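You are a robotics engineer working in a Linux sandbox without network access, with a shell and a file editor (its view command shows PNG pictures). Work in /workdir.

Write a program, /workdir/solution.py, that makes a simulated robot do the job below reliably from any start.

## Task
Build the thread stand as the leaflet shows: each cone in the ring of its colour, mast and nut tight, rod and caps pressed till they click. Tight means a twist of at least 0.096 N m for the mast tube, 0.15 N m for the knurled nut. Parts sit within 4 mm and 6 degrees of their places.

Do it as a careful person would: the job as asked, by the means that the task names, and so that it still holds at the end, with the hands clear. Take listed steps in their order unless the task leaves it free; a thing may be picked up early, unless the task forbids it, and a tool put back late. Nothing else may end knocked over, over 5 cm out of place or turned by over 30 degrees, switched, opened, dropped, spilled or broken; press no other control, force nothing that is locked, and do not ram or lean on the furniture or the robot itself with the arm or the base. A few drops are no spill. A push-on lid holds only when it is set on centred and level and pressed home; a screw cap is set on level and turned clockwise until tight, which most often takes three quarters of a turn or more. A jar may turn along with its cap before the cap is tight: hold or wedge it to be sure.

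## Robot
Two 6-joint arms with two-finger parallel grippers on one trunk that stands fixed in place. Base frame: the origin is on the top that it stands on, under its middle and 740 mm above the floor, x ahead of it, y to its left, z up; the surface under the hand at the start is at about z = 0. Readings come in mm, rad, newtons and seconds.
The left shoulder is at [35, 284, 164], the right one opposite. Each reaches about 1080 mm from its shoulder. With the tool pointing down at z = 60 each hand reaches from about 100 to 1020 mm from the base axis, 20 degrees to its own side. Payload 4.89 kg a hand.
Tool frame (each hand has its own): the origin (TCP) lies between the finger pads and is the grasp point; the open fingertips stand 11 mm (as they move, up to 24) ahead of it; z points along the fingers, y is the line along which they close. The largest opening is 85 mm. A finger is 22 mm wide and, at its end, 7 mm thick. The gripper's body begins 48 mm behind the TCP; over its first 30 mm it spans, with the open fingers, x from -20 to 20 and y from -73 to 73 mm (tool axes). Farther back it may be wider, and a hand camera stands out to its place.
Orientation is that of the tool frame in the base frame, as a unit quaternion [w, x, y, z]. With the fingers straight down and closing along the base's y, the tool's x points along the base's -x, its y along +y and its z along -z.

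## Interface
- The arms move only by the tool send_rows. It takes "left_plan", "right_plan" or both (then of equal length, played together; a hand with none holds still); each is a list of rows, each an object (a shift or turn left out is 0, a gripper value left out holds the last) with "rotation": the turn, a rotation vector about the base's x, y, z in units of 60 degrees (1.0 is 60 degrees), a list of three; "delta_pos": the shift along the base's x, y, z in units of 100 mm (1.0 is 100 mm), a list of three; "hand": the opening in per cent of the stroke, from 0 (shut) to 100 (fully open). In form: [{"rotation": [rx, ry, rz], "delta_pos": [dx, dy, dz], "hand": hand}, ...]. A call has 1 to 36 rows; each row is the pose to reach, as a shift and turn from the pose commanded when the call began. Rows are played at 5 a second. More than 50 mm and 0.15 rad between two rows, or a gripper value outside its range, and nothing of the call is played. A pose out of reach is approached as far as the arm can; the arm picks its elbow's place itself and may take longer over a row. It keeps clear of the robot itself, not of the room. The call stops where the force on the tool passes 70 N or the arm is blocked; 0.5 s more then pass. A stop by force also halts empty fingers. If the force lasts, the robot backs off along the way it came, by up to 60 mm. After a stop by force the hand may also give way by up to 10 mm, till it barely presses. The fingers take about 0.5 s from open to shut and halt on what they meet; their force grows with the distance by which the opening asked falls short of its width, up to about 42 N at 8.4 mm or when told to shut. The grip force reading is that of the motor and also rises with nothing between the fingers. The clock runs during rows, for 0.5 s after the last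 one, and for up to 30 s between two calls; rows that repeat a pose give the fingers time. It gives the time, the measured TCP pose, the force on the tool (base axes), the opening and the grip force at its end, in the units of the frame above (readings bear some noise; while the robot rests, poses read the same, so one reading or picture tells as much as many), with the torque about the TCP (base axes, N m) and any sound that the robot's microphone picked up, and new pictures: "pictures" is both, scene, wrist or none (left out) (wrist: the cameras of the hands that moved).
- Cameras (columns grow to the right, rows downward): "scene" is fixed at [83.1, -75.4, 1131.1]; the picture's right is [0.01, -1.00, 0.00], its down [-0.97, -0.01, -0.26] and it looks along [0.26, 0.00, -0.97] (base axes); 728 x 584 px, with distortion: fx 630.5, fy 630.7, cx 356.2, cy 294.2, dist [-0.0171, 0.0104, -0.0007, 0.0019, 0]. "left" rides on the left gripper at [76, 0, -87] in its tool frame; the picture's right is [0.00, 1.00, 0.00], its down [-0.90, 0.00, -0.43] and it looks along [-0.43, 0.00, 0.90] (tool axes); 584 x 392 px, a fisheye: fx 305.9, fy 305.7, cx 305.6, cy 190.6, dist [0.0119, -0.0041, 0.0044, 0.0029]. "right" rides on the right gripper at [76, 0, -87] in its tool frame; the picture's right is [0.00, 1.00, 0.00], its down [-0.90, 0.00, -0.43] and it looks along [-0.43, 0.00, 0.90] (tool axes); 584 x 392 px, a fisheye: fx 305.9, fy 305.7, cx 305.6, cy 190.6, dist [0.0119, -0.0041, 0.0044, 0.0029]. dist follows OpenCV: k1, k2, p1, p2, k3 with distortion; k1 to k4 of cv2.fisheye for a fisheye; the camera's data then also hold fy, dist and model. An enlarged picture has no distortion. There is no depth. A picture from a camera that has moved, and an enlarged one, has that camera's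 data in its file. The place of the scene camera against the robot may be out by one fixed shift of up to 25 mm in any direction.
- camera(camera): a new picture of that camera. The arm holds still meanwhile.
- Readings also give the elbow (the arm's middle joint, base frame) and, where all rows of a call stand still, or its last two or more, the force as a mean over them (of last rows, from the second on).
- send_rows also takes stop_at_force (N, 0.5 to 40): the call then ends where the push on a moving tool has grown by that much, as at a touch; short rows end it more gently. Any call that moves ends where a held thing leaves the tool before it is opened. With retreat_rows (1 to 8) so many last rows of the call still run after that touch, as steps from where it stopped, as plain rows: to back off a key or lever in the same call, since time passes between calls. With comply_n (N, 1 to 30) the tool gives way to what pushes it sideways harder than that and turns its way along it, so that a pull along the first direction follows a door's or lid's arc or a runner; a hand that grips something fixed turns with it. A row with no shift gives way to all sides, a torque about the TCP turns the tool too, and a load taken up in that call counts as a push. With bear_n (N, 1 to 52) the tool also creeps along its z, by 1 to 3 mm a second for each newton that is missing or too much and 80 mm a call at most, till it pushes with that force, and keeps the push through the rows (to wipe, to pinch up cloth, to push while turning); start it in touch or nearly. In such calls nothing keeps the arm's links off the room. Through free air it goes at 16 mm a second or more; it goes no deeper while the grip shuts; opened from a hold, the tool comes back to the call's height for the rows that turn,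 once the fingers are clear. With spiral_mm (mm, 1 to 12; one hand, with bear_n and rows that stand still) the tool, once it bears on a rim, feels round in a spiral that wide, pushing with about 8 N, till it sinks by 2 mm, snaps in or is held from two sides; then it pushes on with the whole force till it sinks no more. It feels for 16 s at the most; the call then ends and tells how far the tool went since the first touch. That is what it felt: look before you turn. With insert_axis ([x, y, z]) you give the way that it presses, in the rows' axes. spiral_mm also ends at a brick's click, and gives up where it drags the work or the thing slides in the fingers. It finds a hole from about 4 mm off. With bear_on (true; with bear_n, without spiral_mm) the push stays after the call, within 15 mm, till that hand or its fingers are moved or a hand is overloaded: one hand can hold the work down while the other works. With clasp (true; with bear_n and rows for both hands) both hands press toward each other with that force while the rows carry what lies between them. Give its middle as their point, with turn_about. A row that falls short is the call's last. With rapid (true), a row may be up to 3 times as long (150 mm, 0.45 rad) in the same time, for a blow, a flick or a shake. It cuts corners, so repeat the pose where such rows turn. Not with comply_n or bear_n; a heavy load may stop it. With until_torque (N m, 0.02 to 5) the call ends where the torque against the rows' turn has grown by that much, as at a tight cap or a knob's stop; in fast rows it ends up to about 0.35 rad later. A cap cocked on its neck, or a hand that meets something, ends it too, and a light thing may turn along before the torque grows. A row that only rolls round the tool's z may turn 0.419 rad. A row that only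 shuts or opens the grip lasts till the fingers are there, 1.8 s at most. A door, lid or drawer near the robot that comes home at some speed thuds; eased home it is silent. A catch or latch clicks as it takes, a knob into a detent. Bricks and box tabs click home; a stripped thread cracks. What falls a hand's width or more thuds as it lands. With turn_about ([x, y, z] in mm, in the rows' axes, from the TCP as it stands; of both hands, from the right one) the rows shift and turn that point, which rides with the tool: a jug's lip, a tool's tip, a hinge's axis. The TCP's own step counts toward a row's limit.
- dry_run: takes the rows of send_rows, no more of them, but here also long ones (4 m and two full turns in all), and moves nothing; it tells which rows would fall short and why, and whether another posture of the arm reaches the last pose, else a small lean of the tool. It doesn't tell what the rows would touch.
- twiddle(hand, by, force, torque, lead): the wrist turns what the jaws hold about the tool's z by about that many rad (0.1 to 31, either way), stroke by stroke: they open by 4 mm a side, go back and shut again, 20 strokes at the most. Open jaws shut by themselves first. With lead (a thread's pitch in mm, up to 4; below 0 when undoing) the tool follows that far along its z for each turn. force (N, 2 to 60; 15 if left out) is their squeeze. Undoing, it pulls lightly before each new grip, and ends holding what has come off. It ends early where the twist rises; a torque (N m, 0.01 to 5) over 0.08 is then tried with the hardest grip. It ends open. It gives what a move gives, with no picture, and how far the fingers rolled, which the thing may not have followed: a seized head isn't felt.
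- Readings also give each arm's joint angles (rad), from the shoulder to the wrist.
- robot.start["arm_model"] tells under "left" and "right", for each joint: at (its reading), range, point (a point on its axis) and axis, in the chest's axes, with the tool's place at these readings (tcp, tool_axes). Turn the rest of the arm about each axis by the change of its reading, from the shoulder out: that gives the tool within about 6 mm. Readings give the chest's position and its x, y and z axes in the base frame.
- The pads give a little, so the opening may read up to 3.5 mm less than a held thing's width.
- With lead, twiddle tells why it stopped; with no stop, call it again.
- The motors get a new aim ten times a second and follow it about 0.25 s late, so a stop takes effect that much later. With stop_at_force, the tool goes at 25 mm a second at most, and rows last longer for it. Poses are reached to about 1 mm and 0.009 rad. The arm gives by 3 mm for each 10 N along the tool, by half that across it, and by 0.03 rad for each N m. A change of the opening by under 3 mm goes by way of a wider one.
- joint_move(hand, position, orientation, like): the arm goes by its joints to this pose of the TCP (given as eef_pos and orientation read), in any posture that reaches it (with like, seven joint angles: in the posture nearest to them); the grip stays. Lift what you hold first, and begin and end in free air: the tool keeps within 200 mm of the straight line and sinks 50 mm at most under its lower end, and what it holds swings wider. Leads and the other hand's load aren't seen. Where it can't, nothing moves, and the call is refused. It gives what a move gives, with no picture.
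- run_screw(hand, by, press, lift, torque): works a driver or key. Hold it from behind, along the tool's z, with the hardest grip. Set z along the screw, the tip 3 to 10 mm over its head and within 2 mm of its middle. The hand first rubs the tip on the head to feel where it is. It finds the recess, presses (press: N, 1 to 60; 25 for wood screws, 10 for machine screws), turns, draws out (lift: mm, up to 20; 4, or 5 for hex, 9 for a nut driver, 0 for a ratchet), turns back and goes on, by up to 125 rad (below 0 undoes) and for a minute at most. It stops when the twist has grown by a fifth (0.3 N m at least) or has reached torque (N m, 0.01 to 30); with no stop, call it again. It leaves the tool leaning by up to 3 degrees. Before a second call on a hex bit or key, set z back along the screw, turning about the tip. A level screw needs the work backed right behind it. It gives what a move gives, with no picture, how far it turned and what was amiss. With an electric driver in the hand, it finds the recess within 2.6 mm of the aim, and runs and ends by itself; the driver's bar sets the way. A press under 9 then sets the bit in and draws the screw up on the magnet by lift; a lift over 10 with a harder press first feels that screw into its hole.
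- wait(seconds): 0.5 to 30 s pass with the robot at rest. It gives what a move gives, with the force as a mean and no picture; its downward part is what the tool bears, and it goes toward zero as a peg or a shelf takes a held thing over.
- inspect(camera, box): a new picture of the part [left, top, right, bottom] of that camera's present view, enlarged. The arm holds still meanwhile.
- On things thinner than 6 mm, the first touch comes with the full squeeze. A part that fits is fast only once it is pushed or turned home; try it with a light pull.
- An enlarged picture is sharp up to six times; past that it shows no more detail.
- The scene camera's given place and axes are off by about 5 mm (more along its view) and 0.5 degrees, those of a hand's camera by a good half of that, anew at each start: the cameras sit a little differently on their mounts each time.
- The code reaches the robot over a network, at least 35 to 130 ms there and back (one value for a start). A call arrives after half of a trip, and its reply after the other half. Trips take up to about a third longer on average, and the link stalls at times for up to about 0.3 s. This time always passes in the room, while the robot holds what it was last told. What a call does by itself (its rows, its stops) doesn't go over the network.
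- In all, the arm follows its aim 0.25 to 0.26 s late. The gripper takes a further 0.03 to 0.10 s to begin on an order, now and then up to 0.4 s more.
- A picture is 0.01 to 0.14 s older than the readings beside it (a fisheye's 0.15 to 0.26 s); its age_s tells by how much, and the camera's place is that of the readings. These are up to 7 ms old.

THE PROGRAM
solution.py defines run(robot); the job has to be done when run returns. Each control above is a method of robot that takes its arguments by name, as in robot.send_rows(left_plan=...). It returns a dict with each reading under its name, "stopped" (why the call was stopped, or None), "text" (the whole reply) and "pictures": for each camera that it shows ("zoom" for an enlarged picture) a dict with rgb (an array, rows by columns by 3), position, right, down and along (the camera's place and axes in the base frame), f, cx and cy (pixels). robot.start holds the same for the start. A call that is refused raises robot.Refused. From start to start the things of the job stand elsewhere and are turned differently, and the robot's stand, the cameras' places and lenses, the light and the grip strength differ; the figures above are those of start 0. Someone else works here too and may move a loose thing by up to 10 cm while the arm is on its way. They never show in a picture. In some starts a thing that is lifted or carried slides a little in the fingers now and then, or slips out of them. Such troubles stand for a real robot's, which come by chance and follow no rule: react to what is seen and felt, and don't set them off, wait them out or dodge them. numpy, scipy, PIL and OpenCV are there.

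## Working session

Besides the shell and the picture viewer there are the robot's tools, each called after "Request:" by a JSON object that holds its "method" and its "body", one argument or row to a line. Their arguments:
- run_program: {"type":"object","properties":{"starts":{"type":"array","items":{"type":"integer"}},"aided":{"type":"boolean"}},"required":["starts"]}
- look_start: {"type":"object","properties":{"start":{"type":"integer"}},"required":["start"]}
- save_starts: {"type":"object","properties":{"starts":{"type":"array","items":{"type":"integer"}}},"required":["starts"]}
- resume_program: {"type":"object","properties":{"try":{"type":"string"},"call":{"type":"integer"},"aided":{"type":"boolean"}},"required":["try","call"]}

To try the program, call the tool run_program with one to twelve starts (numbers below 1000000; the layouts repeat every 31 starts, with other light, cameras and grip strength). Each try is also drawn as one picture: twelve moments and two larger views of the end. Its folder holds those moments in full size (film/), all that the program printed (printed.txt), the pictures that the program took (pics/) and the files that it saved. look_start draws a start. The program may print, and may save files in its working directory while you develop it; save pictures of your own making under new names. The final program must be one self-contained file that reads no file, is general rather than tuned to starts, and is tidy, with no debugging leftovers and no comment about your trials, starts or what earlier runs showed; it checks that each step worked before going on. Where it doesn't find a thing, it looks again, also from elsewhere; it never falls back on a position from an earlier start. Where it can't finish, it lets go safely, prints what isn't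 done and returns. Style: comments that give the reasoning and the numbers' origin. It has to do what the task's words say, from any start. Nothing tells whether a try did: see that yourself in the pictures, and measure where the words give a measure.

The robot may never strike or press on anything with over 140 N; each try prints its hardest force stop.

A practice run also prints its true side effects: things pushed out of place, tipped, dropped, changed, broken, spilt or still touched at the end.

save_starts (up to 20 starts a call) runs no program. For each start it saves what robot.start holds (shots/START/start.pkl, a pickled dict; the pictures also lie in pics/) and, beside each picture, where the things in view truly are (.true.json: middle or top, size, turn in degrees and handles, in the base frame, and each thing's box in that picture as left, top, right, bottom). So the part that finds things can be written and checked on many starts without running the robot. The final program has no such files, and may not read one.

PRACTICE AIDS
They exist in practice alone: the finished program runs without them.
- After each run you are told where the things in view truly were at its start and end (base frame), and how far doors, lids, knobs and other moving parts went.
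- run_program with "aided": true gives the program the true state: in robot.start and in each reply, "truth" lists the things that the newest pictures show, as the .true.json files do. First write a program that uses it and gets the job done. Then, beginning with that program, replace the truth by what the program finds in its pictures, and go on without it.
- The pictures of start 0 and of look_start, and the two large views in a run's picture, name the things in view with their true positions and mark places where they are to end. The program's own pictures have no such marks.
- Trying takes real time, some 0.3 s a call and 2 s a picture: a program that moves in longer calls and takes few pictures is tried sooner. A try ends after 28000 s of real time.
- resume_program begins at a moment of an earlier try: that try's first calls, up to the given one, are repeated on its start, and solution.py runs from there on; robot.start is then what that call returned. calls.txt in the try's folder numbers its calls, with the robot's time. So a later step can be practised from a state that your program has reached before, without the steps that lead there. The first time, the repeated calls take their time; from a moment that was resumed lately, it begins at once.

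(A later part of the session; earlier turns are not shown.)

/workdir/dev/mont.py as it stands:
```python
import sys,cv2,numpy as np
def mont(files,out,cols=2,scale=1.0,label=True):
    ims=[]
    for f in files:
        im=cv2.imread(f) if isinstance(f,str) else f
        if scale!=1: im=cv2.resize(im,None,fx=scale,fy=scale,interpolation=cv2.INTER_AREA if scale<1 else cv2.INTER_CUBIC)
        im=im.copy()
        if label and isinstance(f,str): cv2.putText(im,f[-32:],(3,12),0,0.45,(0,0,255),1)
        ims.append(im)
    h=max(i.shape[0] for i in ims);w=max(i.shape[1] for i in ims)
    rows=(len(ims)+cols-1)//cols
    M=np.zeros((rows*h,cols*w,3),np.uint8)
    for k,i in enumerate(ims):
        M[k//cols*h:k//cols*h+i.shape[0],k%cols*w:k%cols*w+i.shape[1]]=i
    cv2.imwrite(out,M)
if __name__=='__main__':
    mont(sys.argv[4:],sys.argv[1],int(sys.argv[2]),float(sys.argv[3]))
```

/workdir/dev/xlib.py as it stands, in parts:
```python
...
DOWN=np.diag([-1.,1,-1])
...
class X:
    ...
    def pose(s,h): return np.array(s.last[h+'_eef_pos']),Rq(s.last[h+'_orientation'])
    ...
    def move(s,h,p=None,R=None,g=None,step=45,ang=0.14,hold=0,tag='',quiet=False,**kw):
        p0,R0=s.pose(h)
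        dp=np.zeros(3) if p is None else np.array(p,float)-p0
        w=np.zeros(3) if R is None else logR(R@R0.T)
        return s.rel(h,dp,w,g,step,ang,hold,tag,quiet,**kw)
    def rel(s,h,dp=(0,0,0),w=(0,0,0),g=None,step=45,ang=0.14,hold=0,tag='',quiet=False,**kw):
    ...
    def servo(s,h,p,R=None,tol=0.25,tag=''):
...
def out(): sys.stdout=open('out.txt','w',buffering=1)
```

View /workdir/v/a.png

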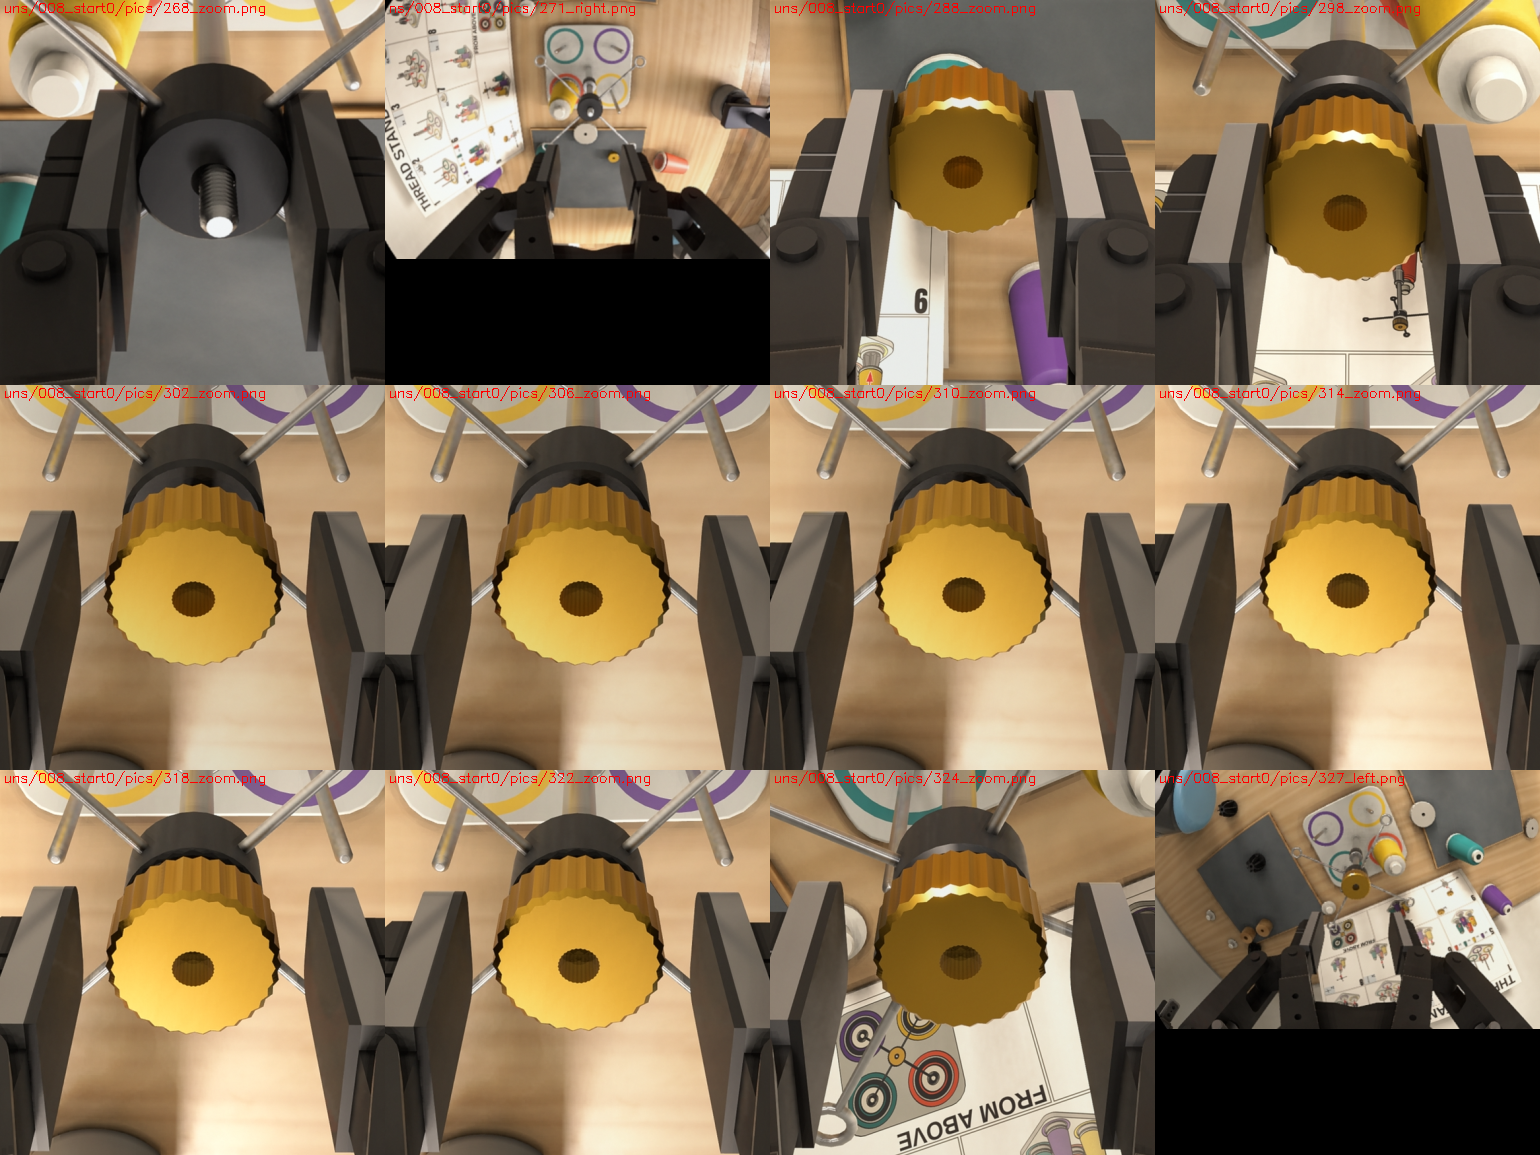

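```bash
cd /workdir
python3 - <<'E'
import json,numpy as np,cv2,sys
sys.path.insert(0,'dev'); from mont import mont
ims=[]
for s,(x0,y0,x1,y1),k in ((2,(0,30,180,240),3.4),(30,(50,0,260,210),3.4),(30,(560,0,728,400),1.8)):
    im=cv2.imread(f'shots/{s}/pics/000_scene.png')[y0:y1,x0:x1]; im=cv2.resize(im,None,fx=k,fy=k,interpolation=cv2.INTER_CUBIC)
    im=(255*(im/255.)**0.7).astype(np.uint8)
    import pickle; d=pickle.load(open(f'shots/{s}/start.pkl','rb')); c=d['pictures']['scene']
    def pr(P):
        v=np.array([c['right'],c['down'],c['along']])@(np.array(P,float)-c['position']); q=cv2.projectPoints(v[None],np.zeros(3),np.zeros(3),np.array([[c['f'],0,c['cx']],[0,c['fy'],c['cy']],[0,0,1]]),c['dist'])[0][0,0]
        return tuple(((q-[x0,y0]+.5)*k).astype(int)),c['f']/v[2]*k
    T=np.array(d['left_eef_pos'])
    for P,r in (([0,0,0],2),([76,0,-87],2),([82,0,-100],26),([0,68,-40],7),([0,-68,-40],7),([0,46,8],3.5),([0,-46,8],3.5),([0,0,-110],38),([0,0,-160],40)):
        q,m=pr(T+np.diag([-1,1,-1])@P); cv2.circle(im,q,int(r*m),(0,0,255),1)
    for P,r in (([0,0,0],2),([0,0,50],2),([0,0,100],2),([50,0,100],2),([-50,0,100],2),([0,0,200],2),([-100,0,400],2)):
        q,m=pr(P); cv2.circle(im,q,3,(0,255,0),-1)
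    ims.append(im)
mont(ims,'v/a.png',3)
E
python3 dev/mont.py v/b.png 2 1 shots/{0,6,14,26}/pics/000_scene.png
```

```text
(no output)
```

View /workdir/v/a.png

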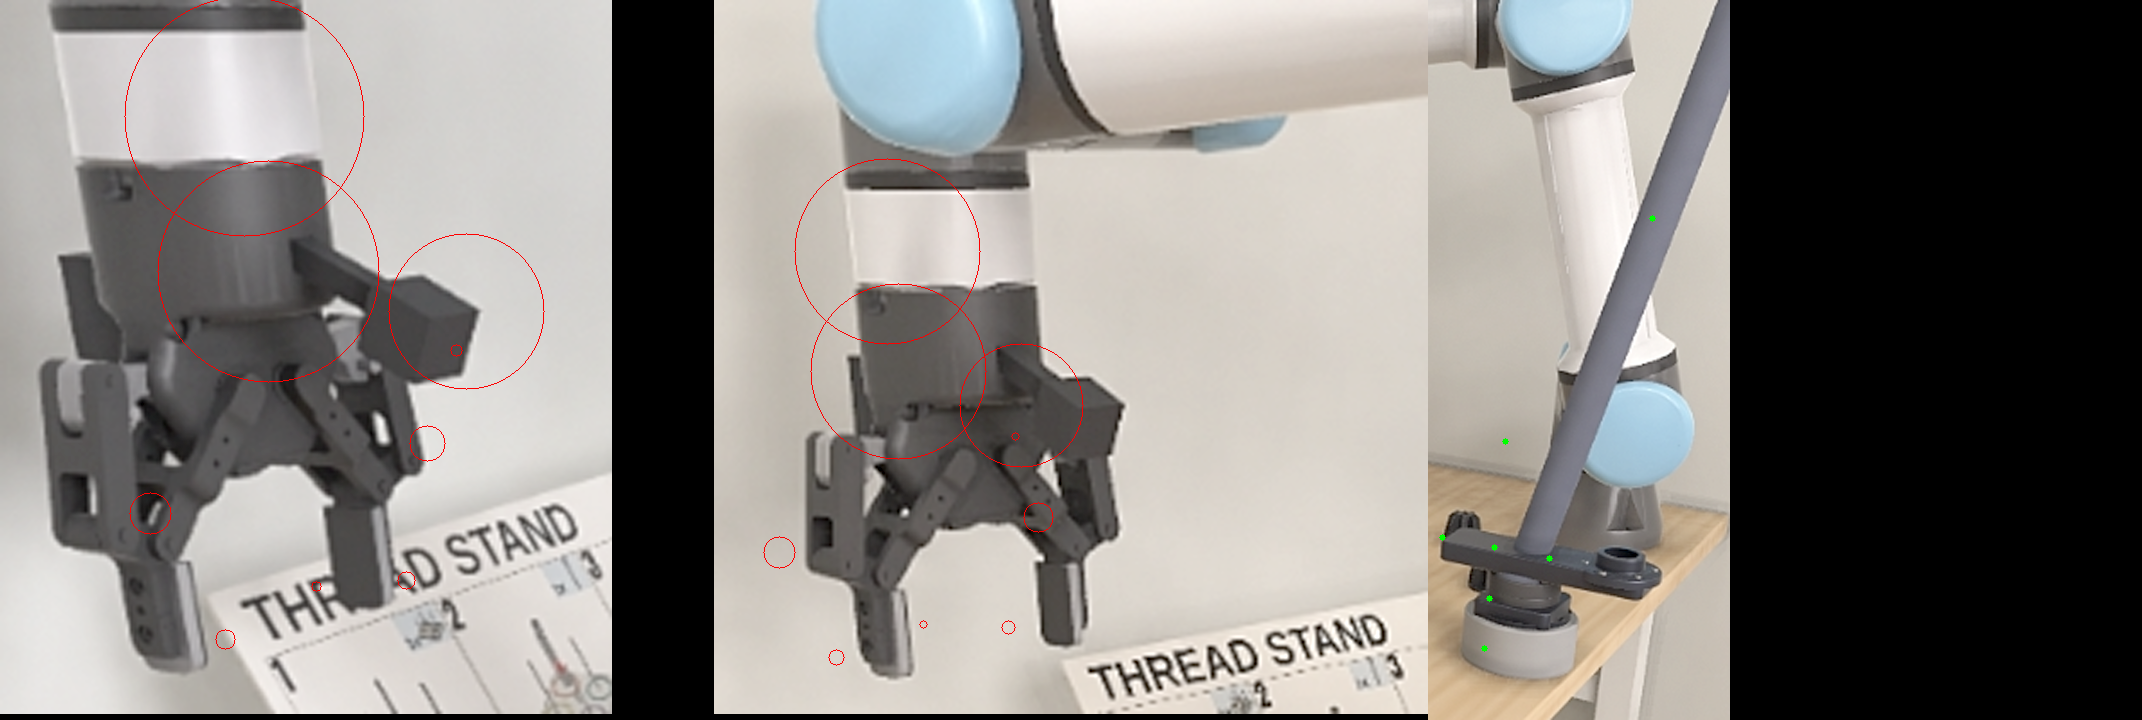

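View /workdir/v/b.png

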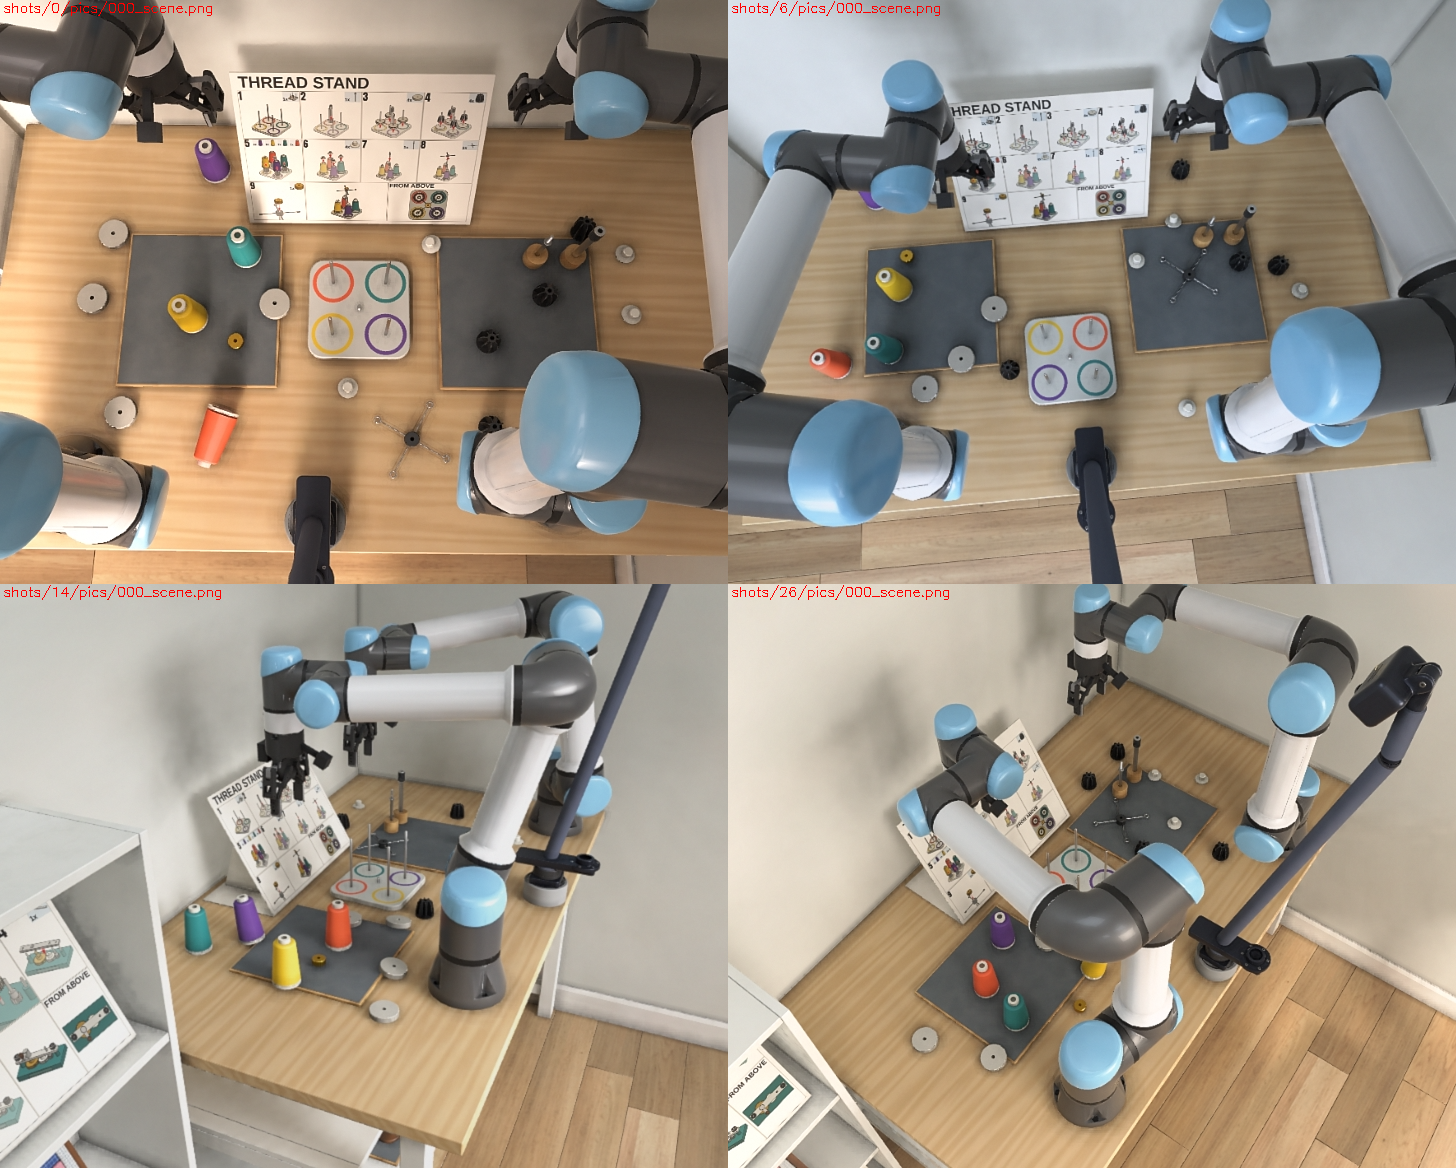

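```bash
cd /workdir; cat > dev/room.py <<'E'
import pickle,json,numpy as np,cv2
from scipy.optimize import least_squares
from scipy.spatial.transform import Rotation as Rot
np.set_printoptions(precision=0,suppress=True)
class C:
    def __init__(s,st,cam):
        c=s.c=pickle.load(open(f'shots/{st}/start.pkl','rb'))['pictures'][cam]; s.p=c['position'].copy(); s.A=np.array([c['right'],c['down'],c['along']])
        s.K=np.array([[c['f'],0,c['cx']],[0,c['fy'],c['cy']],[0,0,1]])
    def ray(s,q):
        q=np.array(q,float).reshape(-1,1,2)
        u=(cv2.fisheye.undistortPoints(q,s.K,s.c['dist']) if s.c['model']=='fisheye' else cv2.undistortPoints(q,s.K,s.c['dist']))[0,0]
        d=np.r_[u,1]@s.A; return d/np.linalg.norm(d)
    def hit(s,q,z=0,k=2): d=s.ray(q); return s.p+d*(z-s.p[k])/d[k]
    def fix(s,pairs):
        p0,A0=s.p.copy(),s.A.copy()
        def res(x):
            s.p=p0+x[:3]; s.A=Rot.from_rotvec(x[3:]).as_matrix()@A0
            return np.r_[np.concatenate([s.hit(q,P[2])[:2]-P[:2] for q,P in pairs]),x[:3]/15,x[3:]/.01]
        r=least_squares(res,np.zeros(6)); res(r.x); print('fix',r.x[:3],abs(r.fun).max())
def tri(*a):
    A=np.zeros((3,3));b=np.zeros(3)
    for c,q in a:
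        d=c.ray(q);M=np.eye(3)-np.outer(d,d);A+=M;b+=M@c.p
    return np.linalg.solve(A,b)
s=C(0,'scene');l=C(0,'left');r=C(0,'right')
s.fix([((113,233),np.array([509,397,12])),((274,303),np.array([374,84,20])),((92,298),np.array([383,423,12])),((120,412),np.array([176,349,12])),((412,439),np.array([135,-163,16])),((627,253),np.array([480,-572,19]))])
print('trayL',[s.hit(q,8) for q in [(131,234),(283,236),(117,386),(277,387)]])
print('trayR',[s.hit(q,8) for q in [(438,237),(589,238),(440,388)]])
print('leaf foot',s.hit((250,220)),s.hit((471,224)),l.hit((268,87)),r.hit((376,58)))
print('leaf top',tri((s,(229,73)),(l,(243,318))),tri((s,(495,76)),(r,(440,350))))
print('table',s.hit((26,125)),s.hit((680,128)),s.hit((300,551)),l.hit((518,213)),r.hit((57,208)))
print('shelf', tri((s,(0,92)),(l,(551,60))))
E
python3 dev/room.py
```

```text
fix [ 8. 17.  4.] 1.1622403459360235
trayL [array([510., 365.,   8.]), array([509.,  75.,   8.]), array([222., 360.,   8.]), array([223.,  75.,   8.])]
trayR [array([ 511., -219.,    8.]), array([ 512., -507.,    8.]), array([ 225., -216.,    8.])]
leaf foot [544. 141.   0.] [ 541. -285.    0.] [533. 141.   0.] [ 534. -276.    0.]
leaf top [689. 141. 257.] [ 685. -278.  265.]
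table [743. 604.   0.] [ 754. -716.    0.] [-51.  26.   0.] [738. 600.   0.] [ 739. -792.    0.]
shelf [505. 325. 398.]
```

```bash
cd /workdir
cat > dev/x6.py <<'E'
def run(robot):
    out(); x=X(robot)
    h='left' if robot.start['left_grip_force']>10 else 'right'
    p,R=x.pose(h); p=p+[0,0,1]; res=[]
    x.brief=lambda *a,**k:None
    for m in (1,1.6,2.2,3):
        o=[]
        for d in ([1,0],[-1,0],[0,1],[0,-1]):
            x.servo(h,p+np.r_[d,0]*m,R,tol=0.3); q0=x.pose(h)[0]-p
            r=x.rel(h,[0,0,-12],step=1.5,stop_at_force=6); q=x.pose(h)[0]-p
            o.append('%s>%s F%s'%(q0[:2].round(1),q.round(1),np.round(r[h+'_ft_force'])))
            x.move(h,p+[*q[:2],2],step=4)
        print(m,' | '.join(o))
    x.servo(h,p+[2.5,2,-3],R)
    r=x.rel(h,hold=3,bear_n=8,spiral_mm=5); print(x.pose(h)[0]-p,r[h+'_ft_force'],r['stopped'],{k:v for k,v in r.items() if not k.startswith(('left','right','chest','stopped')) and k not in ('text','truth','pictures')})
E
cat dev/xlib.py dev/x6.py > solution.py
```

```text
(no output)
```

Request:
{"method": "resume_program", "body": {
  "try": "006_start0",
  "call": 34
}}

```text
start 0: the program ran to its end; ended at 204 s after 130 calls; force stops 0; side effects: stand mast is still touched; picture: runs/009_start0/film.png
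truly, at the start (base frame, mm): thread stand base middle [367.0, -70.0, 71.0], turned -90.0 degrees; felt pad middle [509.0, 397.0, 6.0], turned 0.0 degrees; cone holder middle [524.0, -491.0, 24.0], turned -10.0 degrees; thread cone middle [134.0, 179.0, 23.0], turned 58.0 degrees; felt pad middle [374.0, 84.0, 14.0], turned -16.0 degrees; cone holder middle [156.0, -302.0, 19.0], turned 66.0 degrees; thread cone middle [472.0, 142.0, 58.0], turned 77.0 degrees; felt pad middle [383.0, 423.0, 6.0], turned -98.0 degrees; cone holder middle [395.0, -410.0, 27.0], turned -31.0 degrees; thread cone middle [347.0, 234.0, 58.0], turned 60.0 degrees; felt pad middle [176.0, 349.0, 6.0], turned -121.0 degrees; cone holder middle [308.0, -303.0, 27.0], turned 83.0 degrees; thread cone middle [647.0, 213.0, 50.0], turned 88.0 degrees; thread guide middle [135.0, -163.0, 8.0], turned -74.0 degrees; spool cap middle [223.0, -51.0, 9.0], turned -23.0 degrees; spool cap middle [480.0, -572.0, 9.0], turned 60.0 degrees
truly, at the end (base frame, mm): thread stand base middle [369.0, -69.0, 71.0], turned -91.0 degrees; felt pad middle [509.0, 397.0, 6.0], turned 0.0 degrees; cone holder middle [524.0, -491.0, 24.0], turned -10.0 degrees; thread cone middle [134.0, 179.0, 23.0], turned 58.0 degrees; felt pad middle [374.0, 84.0, 14.0], turned -16.0 degrees; cone holder middle [156.0, -302.0, 19.0], turned 66.0 degrees; thread cone middle [472.0, 142.0, 58.0], turned 77.0 degrees; felt pad middle [383.0, 423.0, 6.0], turned -98.0 degrees; cone holder middle [395.0, -410.0, 27.0], turned -31.0 degrees; thread cone middle [347.0, 234.0, 58.0], turned 60.0 degrees; felt pad middle [176.0, 349.0, 6.0], turned -121.0 degrees; cone holder middle [308.0, -303.0, 27.0], turned 83.0 degrees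; thread cone middle [647.0, 213.0, 50.0], turned 88.0 degrees; thread guide middle [135.0, -163.0, 8.0], turned -74.0 degrees; spool cap middle [223.0, -51.0, 9.0], turned -23.0 degrees; spool cap middle [480.0, -572.0, 9.0], turned 60.0 degrees
```

Request:
{"method": "resume_program", "body": {
  "try": "006_start0",
  "call": 83
}}

```text
start 0: the program ran to its end; ended at 359 s after 127 calls; force stops 0; side effects: stand base is still touched; stand pad2 is still touched; picture: runs/010_start0/film.png
truly, at the start (base frame, mm): thread stand base middle [367.0, -70.0, 71.0], turned -90.0 degrees; felt pad middle [509.0, 397.0, 6.0], turned 0.0 degrees; cone holder middle [524.0, -491.0, 24.0], turned -10.0 degrees; thread cone middle [134.0, 179.0, 23.0], turned 58.0 degrees; felt pad middle [374.0, 84.0, 14.0], turned -16.0 degrees; cone holder middle [156.0, -302.0, 19.0], turned 66.0 degrees; thread cone middle [472.0, 142.0, 58.0], turned 77.0 degrees; felt pad middle [383.0, 423.0, 6.0], turned -98.0 degrees; cone holder middle [395.0, -410.0, 27.0], turned -31.0 degrees; thread cone middle [347.0, 234.0, 58.0], turned 60.0 degrees; felt pad middle [176.0, 349.0, 6.0], turned -121.0 degrees; cone holder middle [308.0, -303.0, 27.0], turned 83.0 degrees; thread cone middle [647.0, 213.0, 50.0], turned 88.0 degrees; thread guide middle [135.0, -163.0, 8.0], turned -74.0 degrees; spool cap middle [223.0, -51.0, 9.0], turned -23.0 degrees; spool cap middle [480.0, -572.0, 9.0], turned 60.0 degrees
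truly, at the end (base frame, mm): thread stand base middle [367.0, -70.0, 71.0], turned -90.0 degrees; felt pad middle [509.0, 397.0, 6.0], turned 0.0 degrees; cone holder middle [524.0, -491.0, 24.0], turned -10.0 degrees; thread cone middle [134.0, 179.0, 23.0], turned 58.0 degrees; felt pad middle [374.0, 84.0, 14.0], turned -16.0 degrees; cone holder middle [156.0, -302.0, 19.0], turned 66.0 degrees; thread cone middle [472.0, 142.0, 58.0], turned 77.0 degrees; felt pad middle [416.0, -22.0, 79.0], turned -99.0 degrees; cone holder middle [395.0, -410.0, 27.0], turned -31.0 degrees; thread cone middle [347.0, 234.0, 58.0], turned 60.0 degrees; felt pad middle [176.0, 349.0, 6.0], turned -121.0 degrees; cone holder middle [308.0, -303.0, 27.0], turned 83.0 degrees; thread cone middle [647.0, 213.0, 50.0], turned 88.0 degrees; thread guide middle [135.0, -163.0, 8.0], turned -74.0 degrees; spool cap middle [223.0, -51.0, 9.0], turned -23.0 degrees; spool cap middle [480.0, -572.0, 9.0], turned 60.0 degrees
```

Request:
{"method": "resume_program", "body": {
  "try": "008_start0",
  "call": 166
}}

```text
start 0: the program ran to its end; ended at 467 s after 122 calls; force stops 0; side effects: stand cap0 is still touched; picture: runs/011_start0/film.png
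truly, at the start (base frame, mm): thread stand base middle [367.0, -70.0, 71.0], turned -90.0 degrees; felt pad middle [509.0, 397.0, 6.0], turned 0.0 degrees; cone holder middle [524.0, -491.0, 24.0], turned -10.0 degrees; thread cone middle [134.0, 179.0, 23.0], turned 58.0 degrees; felt pad middle [374.0, 84.0, 14.0], turned -16.0 degrees; cone holder middle [156.0, -302.0, 19.0], turned 66.0 degrees; thread cone middle [472.0, 142.0, 58.0], turned 77.0 degrees; felt pad middle [383.0, 423.0, 6.0], turned -98.0 degrees; cone holder middle [395.0, -410.0, 27.0], turned -31.0 degrees; thread cone middle [347.0, 234.0, 58.0], turned 60.0 degrees; felt pad middle [176.0, 349.0, 6.0], turned -121.0 degrees; cone holder middle [308.0, -303.0, 27.0], turned 83.0 degrees; thread cone middle [647.0, 213.0, 50.0], turned 88.0 degrees; thread guide middle [135.0, -163.0, 8.0], turned -74.0 degrees; spool cap middle [223.0, -51.0, 9.0], turned -23.0 degrees; spool cap middle [480.0, -572.0, 9.0], turned 60.0 degrees
truly, at the end (base frame, mm): thread stand base middle [367.0, -70.0, 71.0], turned -90.0 degrees; felt pad middle [509.0, 397.0, 6.0], turned 0.0 degrees; cone holder middle [524.0, -491.0, 24.0], turned -10.0 degrees; thread cone middle [134.0, 179.0, 23.0], turned 58.0 degrees; felt pad middle [374.0, 84.0, 14.0], turned -16.0 degrees; cone holder middle [156.0, -302.0, 19.0], turned 66.0 degrees; thread cone middle [472.0, 142.0, 58.0], turned 77.0 degrees; felt pad middle [415.0, -22.0, 22.0], turned -101.0 degrees; cone holder middle [414.0, -23.0, 47.0], turned -24.0 degrees; thread cone middle [415.0, -22.0, 78.0], turned 60.0 degrees; cone holder middle [308.0, -303.0, 27.0], turned 83.0 degrees; thread cone middle [647.0, 213.0, 50.0], turned 88.0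 degrees; thread guide middle [135.0, -163.0, 8.0], turned -74.0 degrees; spool cap middle [415.0, -22.0, 138.0], turned -21.0 degrees; spool cap middle [480.0, -572.0, 9.0], turned 60.0 degrees; spool cap middle [495.0, -203.0, 14.0], turned -28.0 degrees
```

Request:
{"method": "resume_program", "body": {
  "try": "008_start0",
  "call": 202
}}

```text
start 0: the program ran to its end; ended at 523 s after 123 calls; force stops 0; side effects: stand rod is still touched; picture: runs/012_start0/film.png
truly, at the start (base frame, mm): thread stand base middle [367.0, -70.0, 71.0], turned -90.0 degrees; felt pad middle [509.0, 397.0, 6.0], turned 0.0 degrees; cone holder middle [524.0, -491.0, 24.0], turned -10.0 degrees; thread cone middle [134.0, 179.0, 23.0], turned 58.0 degrees; felt pad middle [374.0, 84.0, 14.0], turned -16.0 degrees; cone holder middle [156.0, -302.0, 19.0], turned 66.0 degrees; thread cone middle [472.0, 142.0, 58.0], turned 77.0 degrees; felt pad middle [383.0, 423.0, 6.0], turned -98.0 degrees; cone holder middle [395.0, -410.0, 27.0], turned -31.0 degrees; thread cone middle [347.0, 234.0, 58.0], turned 60.0 degrees; felt pad middle [176.0, 349.0, 6.0], turned -121.0 degrees; cone holder middle [308.0, -303.0, 27.0], turned 83.0 degrees; thread cone middle [647.0, 213.0, 50.0], turned 88.0 degrees; thread guide middle [135.0, -163.0, 8.0], turned -74.0 degrees; spool cap middle [223.0, -51.0, 9.0], turned -23.0 degrees; spool cap middle [480.0, -572.0, 9.0], turned 60.0 degrees
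truly, at the end (base frame, mm): thread stand base middle [367.0, -70.0, 71.0], turned -90.0 degrees; felt pad middle [509.0, 397.0, 6.0], turned 0.0 degrees; cone holder middle [524.0, -491.0, 24.0], turned -10.0 degrees; thread cone middle [134.0, 179.0, 23.0], turned 58.0 degrees; felt pad middle [374.0, 84.0, 14.0], turned -16.0 degrees; cone holder middle [156.0, -302.0, 19.0], turned 66.0 degrees; thread cone middle [472.0, 142.0, 58.0], turned 77.0 degrees; felt pad middle [415.0, -22.0, 22.0], turned -101.0 degrees; thread cone middle [415.0, -22.0, 78.0], turned 60.0 degrees; felt pad middle [176.0, 349.0, 6.0], turned -121.0 degrees; cone holder middle [308.0, -303.0, 27.0], turned 83.0 degrees; thread cone middle [647.0, 213.0, 50.0], turned 88.0 degrees; thread guide middle [135.0, -163.0, 8.0], turned -74.0 degrees; spool cap middle [415.0, -22.0, 138.0], turned -22.0 degrees; spool cap middle [480.0, -572.0, 9.0], turned 60.0 degrees; spool cap middle [495.0, -203.0, 14.0], turned -28.0 degrees
```

Request:
{"method": "resume_program", "body": {
  "try": "008_start0",
  "call": 265
}}

```text
start 0: the program ran to its end; ended at 611 s after 123 calls; force stops 0; side effects: stand nut is still touched; picture: runs/013_start0/film.png
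truly, at the start (base frame, mm): thread stand base middle [367.0, -70.0, 71.0], turned -90.0 degrees; felt pad middle [509.0, 397.0, 6.0], turned 0.0 degrees; cone holder middle [524.0, -491.0, 24.0], turned -10.0 degrees; thread cone middle [134.0, 179.0, 23.0], turned 58.0 degrees; felt pad middle [374.0, 84.0, 14.0], turned -16.0 degrees; cone holder middle [156.0, -302.0, 19.0], turned 66.0 degrees; thread cone middle [472.0, 142.0, 58.0], turned 77.0 degrees; felt pad middle [383.0, 423.0, 6.0], turned -98.0 degrees; cone holder middle [395.0, -410.0, 27.0], turned -31.0 degrees; thread cone middle [347.0, 234.0, 58.0], turned 60.0 degrees; felt pad middle [176.0, 349.0, 6.0], turned -121.0 degrees; cone holder middle [308.0, -303.0, 27.0], turned 83.0 degrees; thread cone middle [647.0, 213.0, 50.0], turned 88.0 degrees; thread guide middle [135.0, -163.0, 8.0], turned -74.0 degrees; spool cap middle [223.0, -51.0, 9.0], turned -23.0 degrees; spool cap middle [480.0, -572.0, 9.0], turned 60.0 degrees
truly, at the end (base frame, mm): thread stand base middle [367.0, -70.0, 71.0], turned -90.0 degrees; felt pad middle [509.0, 397.0, 6.0], turned 0.0 degrees; cone holder middle [524.0, -491.0, 24.0], turned -10.0 degrees; thread cone middle [134.0, 179.0, 23.0], turned 58.0 degrees; felt pad middle [374.0, 84.0, 14.0], turned -16.0 degrees; cone holder middle [156.0, -302.0, 19.0], turned 66.0 degrees; thread cone middle [472.0, 142.0, 58.0], turned 77.0 degrees; felt pad middle [415.0, -22.0, 22.0], turned -101.0 degrees; thread cone middle [415.0, -22.0, 78.0], turned 60.0 degrees; felt pad middle [176.0, 349.0, 6.0], turned -121.0 degrees; cone holder middle [308.0, -303.0, 27.0], turned 83.0 degrees; thread cone middle [647.0, 213.0, 50.0], turned 88.0 degrees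; thread guide middle [371.0, -65.0, 244.0], turned -90.0 degrees; spool cap middle [415.0, -22.0, 138.0], turned -22.0 degrees; spool cap middle [480.0, -572.0, 9.0], turned 60.0 degrees; spool cap middle [495.0, -203.0, 14.0], turned -28.0 degrees
```

```bash
cd /workdir; for D in $(ls -d runs/* | tail -5); do echo $D; cat $D/out.txt; done
```

```text
runs/009_start0
1 [0.9 0.1]>[ 2.2  0.3 -4.7] F[-0.  0.  1.] | [-1.  -0.2]>[ -0.8  -0.4 -11.8] F[-0. -1. -1.] | [-0.1  1.3]>[ 0.8  1.4 -5. ] F[0. 0. 0.] | [ 0.4 -0.9]>[ -0.5  -0.9 -11.8] F[-1. -0. -1.]
1.6 [ 2.1 -0.6]>[ 2.4 -0.5 -5. ] F[-1. -1.  1.] | [-2.1 -0.7]>[-0.9 -1.  -4.9] F[-1.  0.  0.] | [-0.2  1.6]>[ 0.7  2.6 -4.8] F[ 0.  1. -0.] | [ 0.  -1.5]>[-0.4 -2.  -4.7] F[-1.  1.  0.]
2.2 [2.3 0. ]>[  2.6   0.2 -12.2] F[-0. -0. -1.] | [-2.3  0. ]>[-1.4  0.4 -4.6] F[-0. -0.  1.] | [0.  2.3]>[ 0.6  2.1 -4.8] F[-0.  0.  1.] | [ 0.5 -1.9]>[ 1.1 -1.4 -4.5] F[ 0. -0.  1.]
3 [3.4 0.2]>[  3.    0.2 -12.1] F[-0. -0.  0.] | [-3.9  0.5]>[-3.4  0.9 -4.6] F[0. 0. 0.] | [-0.7  3.7]>[-0.1  3.2 -4.7] F[ 0. -0.  0.] | [-0.1 -3.1]>[ 0.4 -3.6 -4.6] F[-1. -0.  1.]
[  2.9   1.1 -13.7] [-0.7, -0.3, -0.7] stopped in row 4 (right hand): it sank and bears again, or is held from two sides; the commanded pose is now the measured one {'time': 204.1, 'the right tool went since the first touch': [-0.6, -0.8, -8.9]}
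runs/010_start0
1 [ 0.8 -0.1]>[ 0.6  0.  -6.5] F[-0.  0.  0.] | [-1.1 -0.2]>[ -1.1  -0.4 -12.4] F[ 0.  0. -0.] | [0.2 1.5]>[ 0.1  2.2 -5.3] F[0. 0. 2.] | [ 0.9 -0.9]>[ 0.5 -1.  -6.6] F[-0.  0.  0.]
1.6 [ 2.  -0.5]>[ 2.2 -0.4 -5.4] F[0. 0. 0.] | [-1.4  0. ]>[ -1.8   0.8 -12.5] F[ 0. -0. -1.] | [0.1 1.8]>[ 0.1  1.3 -6.3] F[-1. -1.  0.] | [ 0.1 -1.8]>[-0.2 -1.5 -6.5] F[ 1. -0.  1.]
2.2 [ 2.6 -0.8]>[ 2.8  0.3 -5.3] F[-1.  0.  2.] | [-2.   0.1]>[ -1.9   0.1 -11.9] F[ 0. -0.  0.] | [1.  1.2]>[ 0.4  2.3 -5.3] F[-0. -0. -0.] | [-0.1 -2.2]>[ 0.6 -2.5 -5.5] F[-0.  0.  0.]
3 [ 4.3 -0.5]>[ 3.3 -0.5 -5.5] F[0. 0. 0.] | [-2.6  0.2]>[-2.2  0.5 -7.3] F[ 3. -1. -1.] | [-0.7  3.1]>[ 0.4  2.8 -5.3] F[-1.  0.  1.] | [-0.4 -2. ]>[-0.3 -1.3 -6.8] F[-1.  0.  1.]
[  0.    0.3 -74.5] [-0.3, -0.3, 0.6] stopped in row 4 (left hand): it sank and bears again, or is held from two sides; the commanded pose is now the measured one {'time': 358.8, 'the left tool went since the first touch': [-2.8, -1.6, -69.1]}
runs/011_start0
1 [ 1.  -0.2]>[ 0.7  0.3 -6.4] F[-4.  3. -0.] | [-0.8  0. ]>[  0.    0.4 -12.9] F[-0.  0. -0.] | [-0.4  0.7]>[  0.3   0.8 -12.5] F[-1.  1. -0.] | [ 0.1 -1.1]>[ -0.4   0.1 -11. ] F[0. 3. 1.]
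1.6 [1.6 0.2]>[ 2.1  0.5 -4.2] F[-0. -0.  0.] | [-1.5  0. ]>[ -1.1   0.6 -12.5] F[ 0.  0. -0.] | [0.  1.8]>[ -0.3   1.7 -11.5] F[-0. -3.  1.] | [ 0.  -1.3]>[  0.    0.2 -12.1] F[-0.  4.  0.]
2.2 [2.  0.1]>[ 2.2  0.3 -4.2] F[0. 1. 2.] | [-2.2  0.1]>[ -1.3   0.5 -11.2] F[4. 1. 1.] | [-0.7  2.6]>[-0.5  2.1 -6.6] F[-0. -4.  0.] | [ 0.1 -2.1]>[-0.3 -2.  -4.4] F[ 0. -0.  1.]
3 [3.4 0. ]>[ 3.   0.4 -4.2] F[0. 0. 2.] | [-2.9 -0.2]>[ -1.3   0.6 -11.5] F[5. 1. 0.] | [-0.3  2.8]>[-0.3  3.2 -4.2] F[-0.  1.  1.] | [-0.2 -3.1]>[-0.1 -2.5 -4.1] F[ 0. -0. -0.]
[ -0.4   0.8 -17.6] [-0.7, 0.3, 0.8] stopped in row 4 (right hand): it sank and bears again, or is held from two sides; the commanded pose is now the measured one {'time': 467.1, 'the right tool went since the first touch': [-2.7, -1.4, -13.1], 'heard': 'snap'}
runs/012_start0
1 [0.8 0. ]>[  0.7  -0.1 -13.1] F[-0. -1. -1.] | [-1.6 -0.8]>[ -0.6  -0.3 -12.4] F[ 0.  1. -0.] | [-0.2  0.8]>[ -0.6   0.4 -11.2] F[ 1.  0. -0.] | [-0.2 -0.8]>[ -0.1  -0.8 -12. ] F[-0.  0. -1.]
1.6 [ 1.1 -0.7]>[ 2.  -0.6 -5.7] F[-0.  0.  1.] | [-1.1  0.1]>[-1.   0.6 -5.8] F[0. 0. 0.] | [-0.3  1.2]>[ -0.4   1.2 -11.7] F[ 1. -0. -1.] | [ 0.1 -1.5]>[  0.1  -1.3 -13.1] F[-0. -0. -1.]
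2.2 [ 2.  -0.1]>[ 2.6  0.1 -5.7] F[ 0. -0.  1.] | [-2.1 -0.6]>[-2.7 -0.5 -5.7] F[0. 1. 1.] | [-0.2  2.2]>[-0.1  2.4 -5.5] F[-1.  2.  1.] | [-0.1 -2.1]>[ 0.6 -1.8 -6. ] F[ 1.  0. -0.]
3 [3.6 0.4]>[ 3.6  0.1 -5.6] F[-0. -0.  1.] | [-2.7  0. ]>[-2.5 -0.1 -5.7] F[0. 0. 1.] | [0.7 2.9]>[ 0.6  2.7 -5.8] F[0. 0. 1.] | [ 0.3 -2.8]>[ 0.  -2.9 -5.6] F[1. 0. 0.]
[-2.4  3.9 -6.9] [-0.1, -2.1, 8.9] None {'time': 523.3, 'the right tool went since the first touch': [-4.9, 1.7, -1.2]}
runs/013_start0
1 [1.2 0.1]>[  0.6  -0.3 -10.2] F[-1. -0.  1.] | [-1.2  0.1]>[ -0.8  -0.2 -10.7] F[ 0. -0.  0.] | [0.1 1. ]>[  0.8   1.3 -10.8] F[ 0. -2.  2.] | [ 0.1 -1. ]>[ 0.4 -0.7 -9.6] F[-0.  0.  2.]
1.6 [ 1.4 -0.2]>[  0.4   0.  -10.8] F[-0.  0.  0.] | [-1.5  0.1]>[-1.2  0.3 -9.8] F[0. 0. 2.] | [-0.2  2. ]>[ -0.4   2.2 -10.7] F[ 0. -4.  2.] | [ 0.1 -1.3]>[ -0.2  -0.7 -10.7] F[-0. -0.  2.]
2.2 [ 2.1 -0.1]>[  2.3   0.5 -10.6] F[-1. -1.  1.] | [-2.2  0.1]>[ -2.1   0.1 -10.7] F[1. 0. 1.] | [0.6 2.6]>[  0.1   2.2 -10.7] F[-1. -4.  3.] | [-0.1 -2. ]>[ -0.5  -1.5 -10.6] F[-1.  1. -0.]
3 [3. 0.]>[  2.4  -0.2 -10.6] F[-0.  1.  2.] | [-2.9  0.1]>[ -3.4  -0.1 -10.6] F[ 2. -0.  1.] | [0.1 3. ]>[ 0.   3.3 -9.5] F[-1. -2.  3.] | [-0.1 -3.1]>[-0.2 -2.8 -9.6] F[1. 2. 3.]
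[  4.7   6.4 -12.7] [-3.4, -4.8, 7.4] None {'time': 610.9, 'the left tool went since the first touch': [1.6, 4.9, -2.0]}
```

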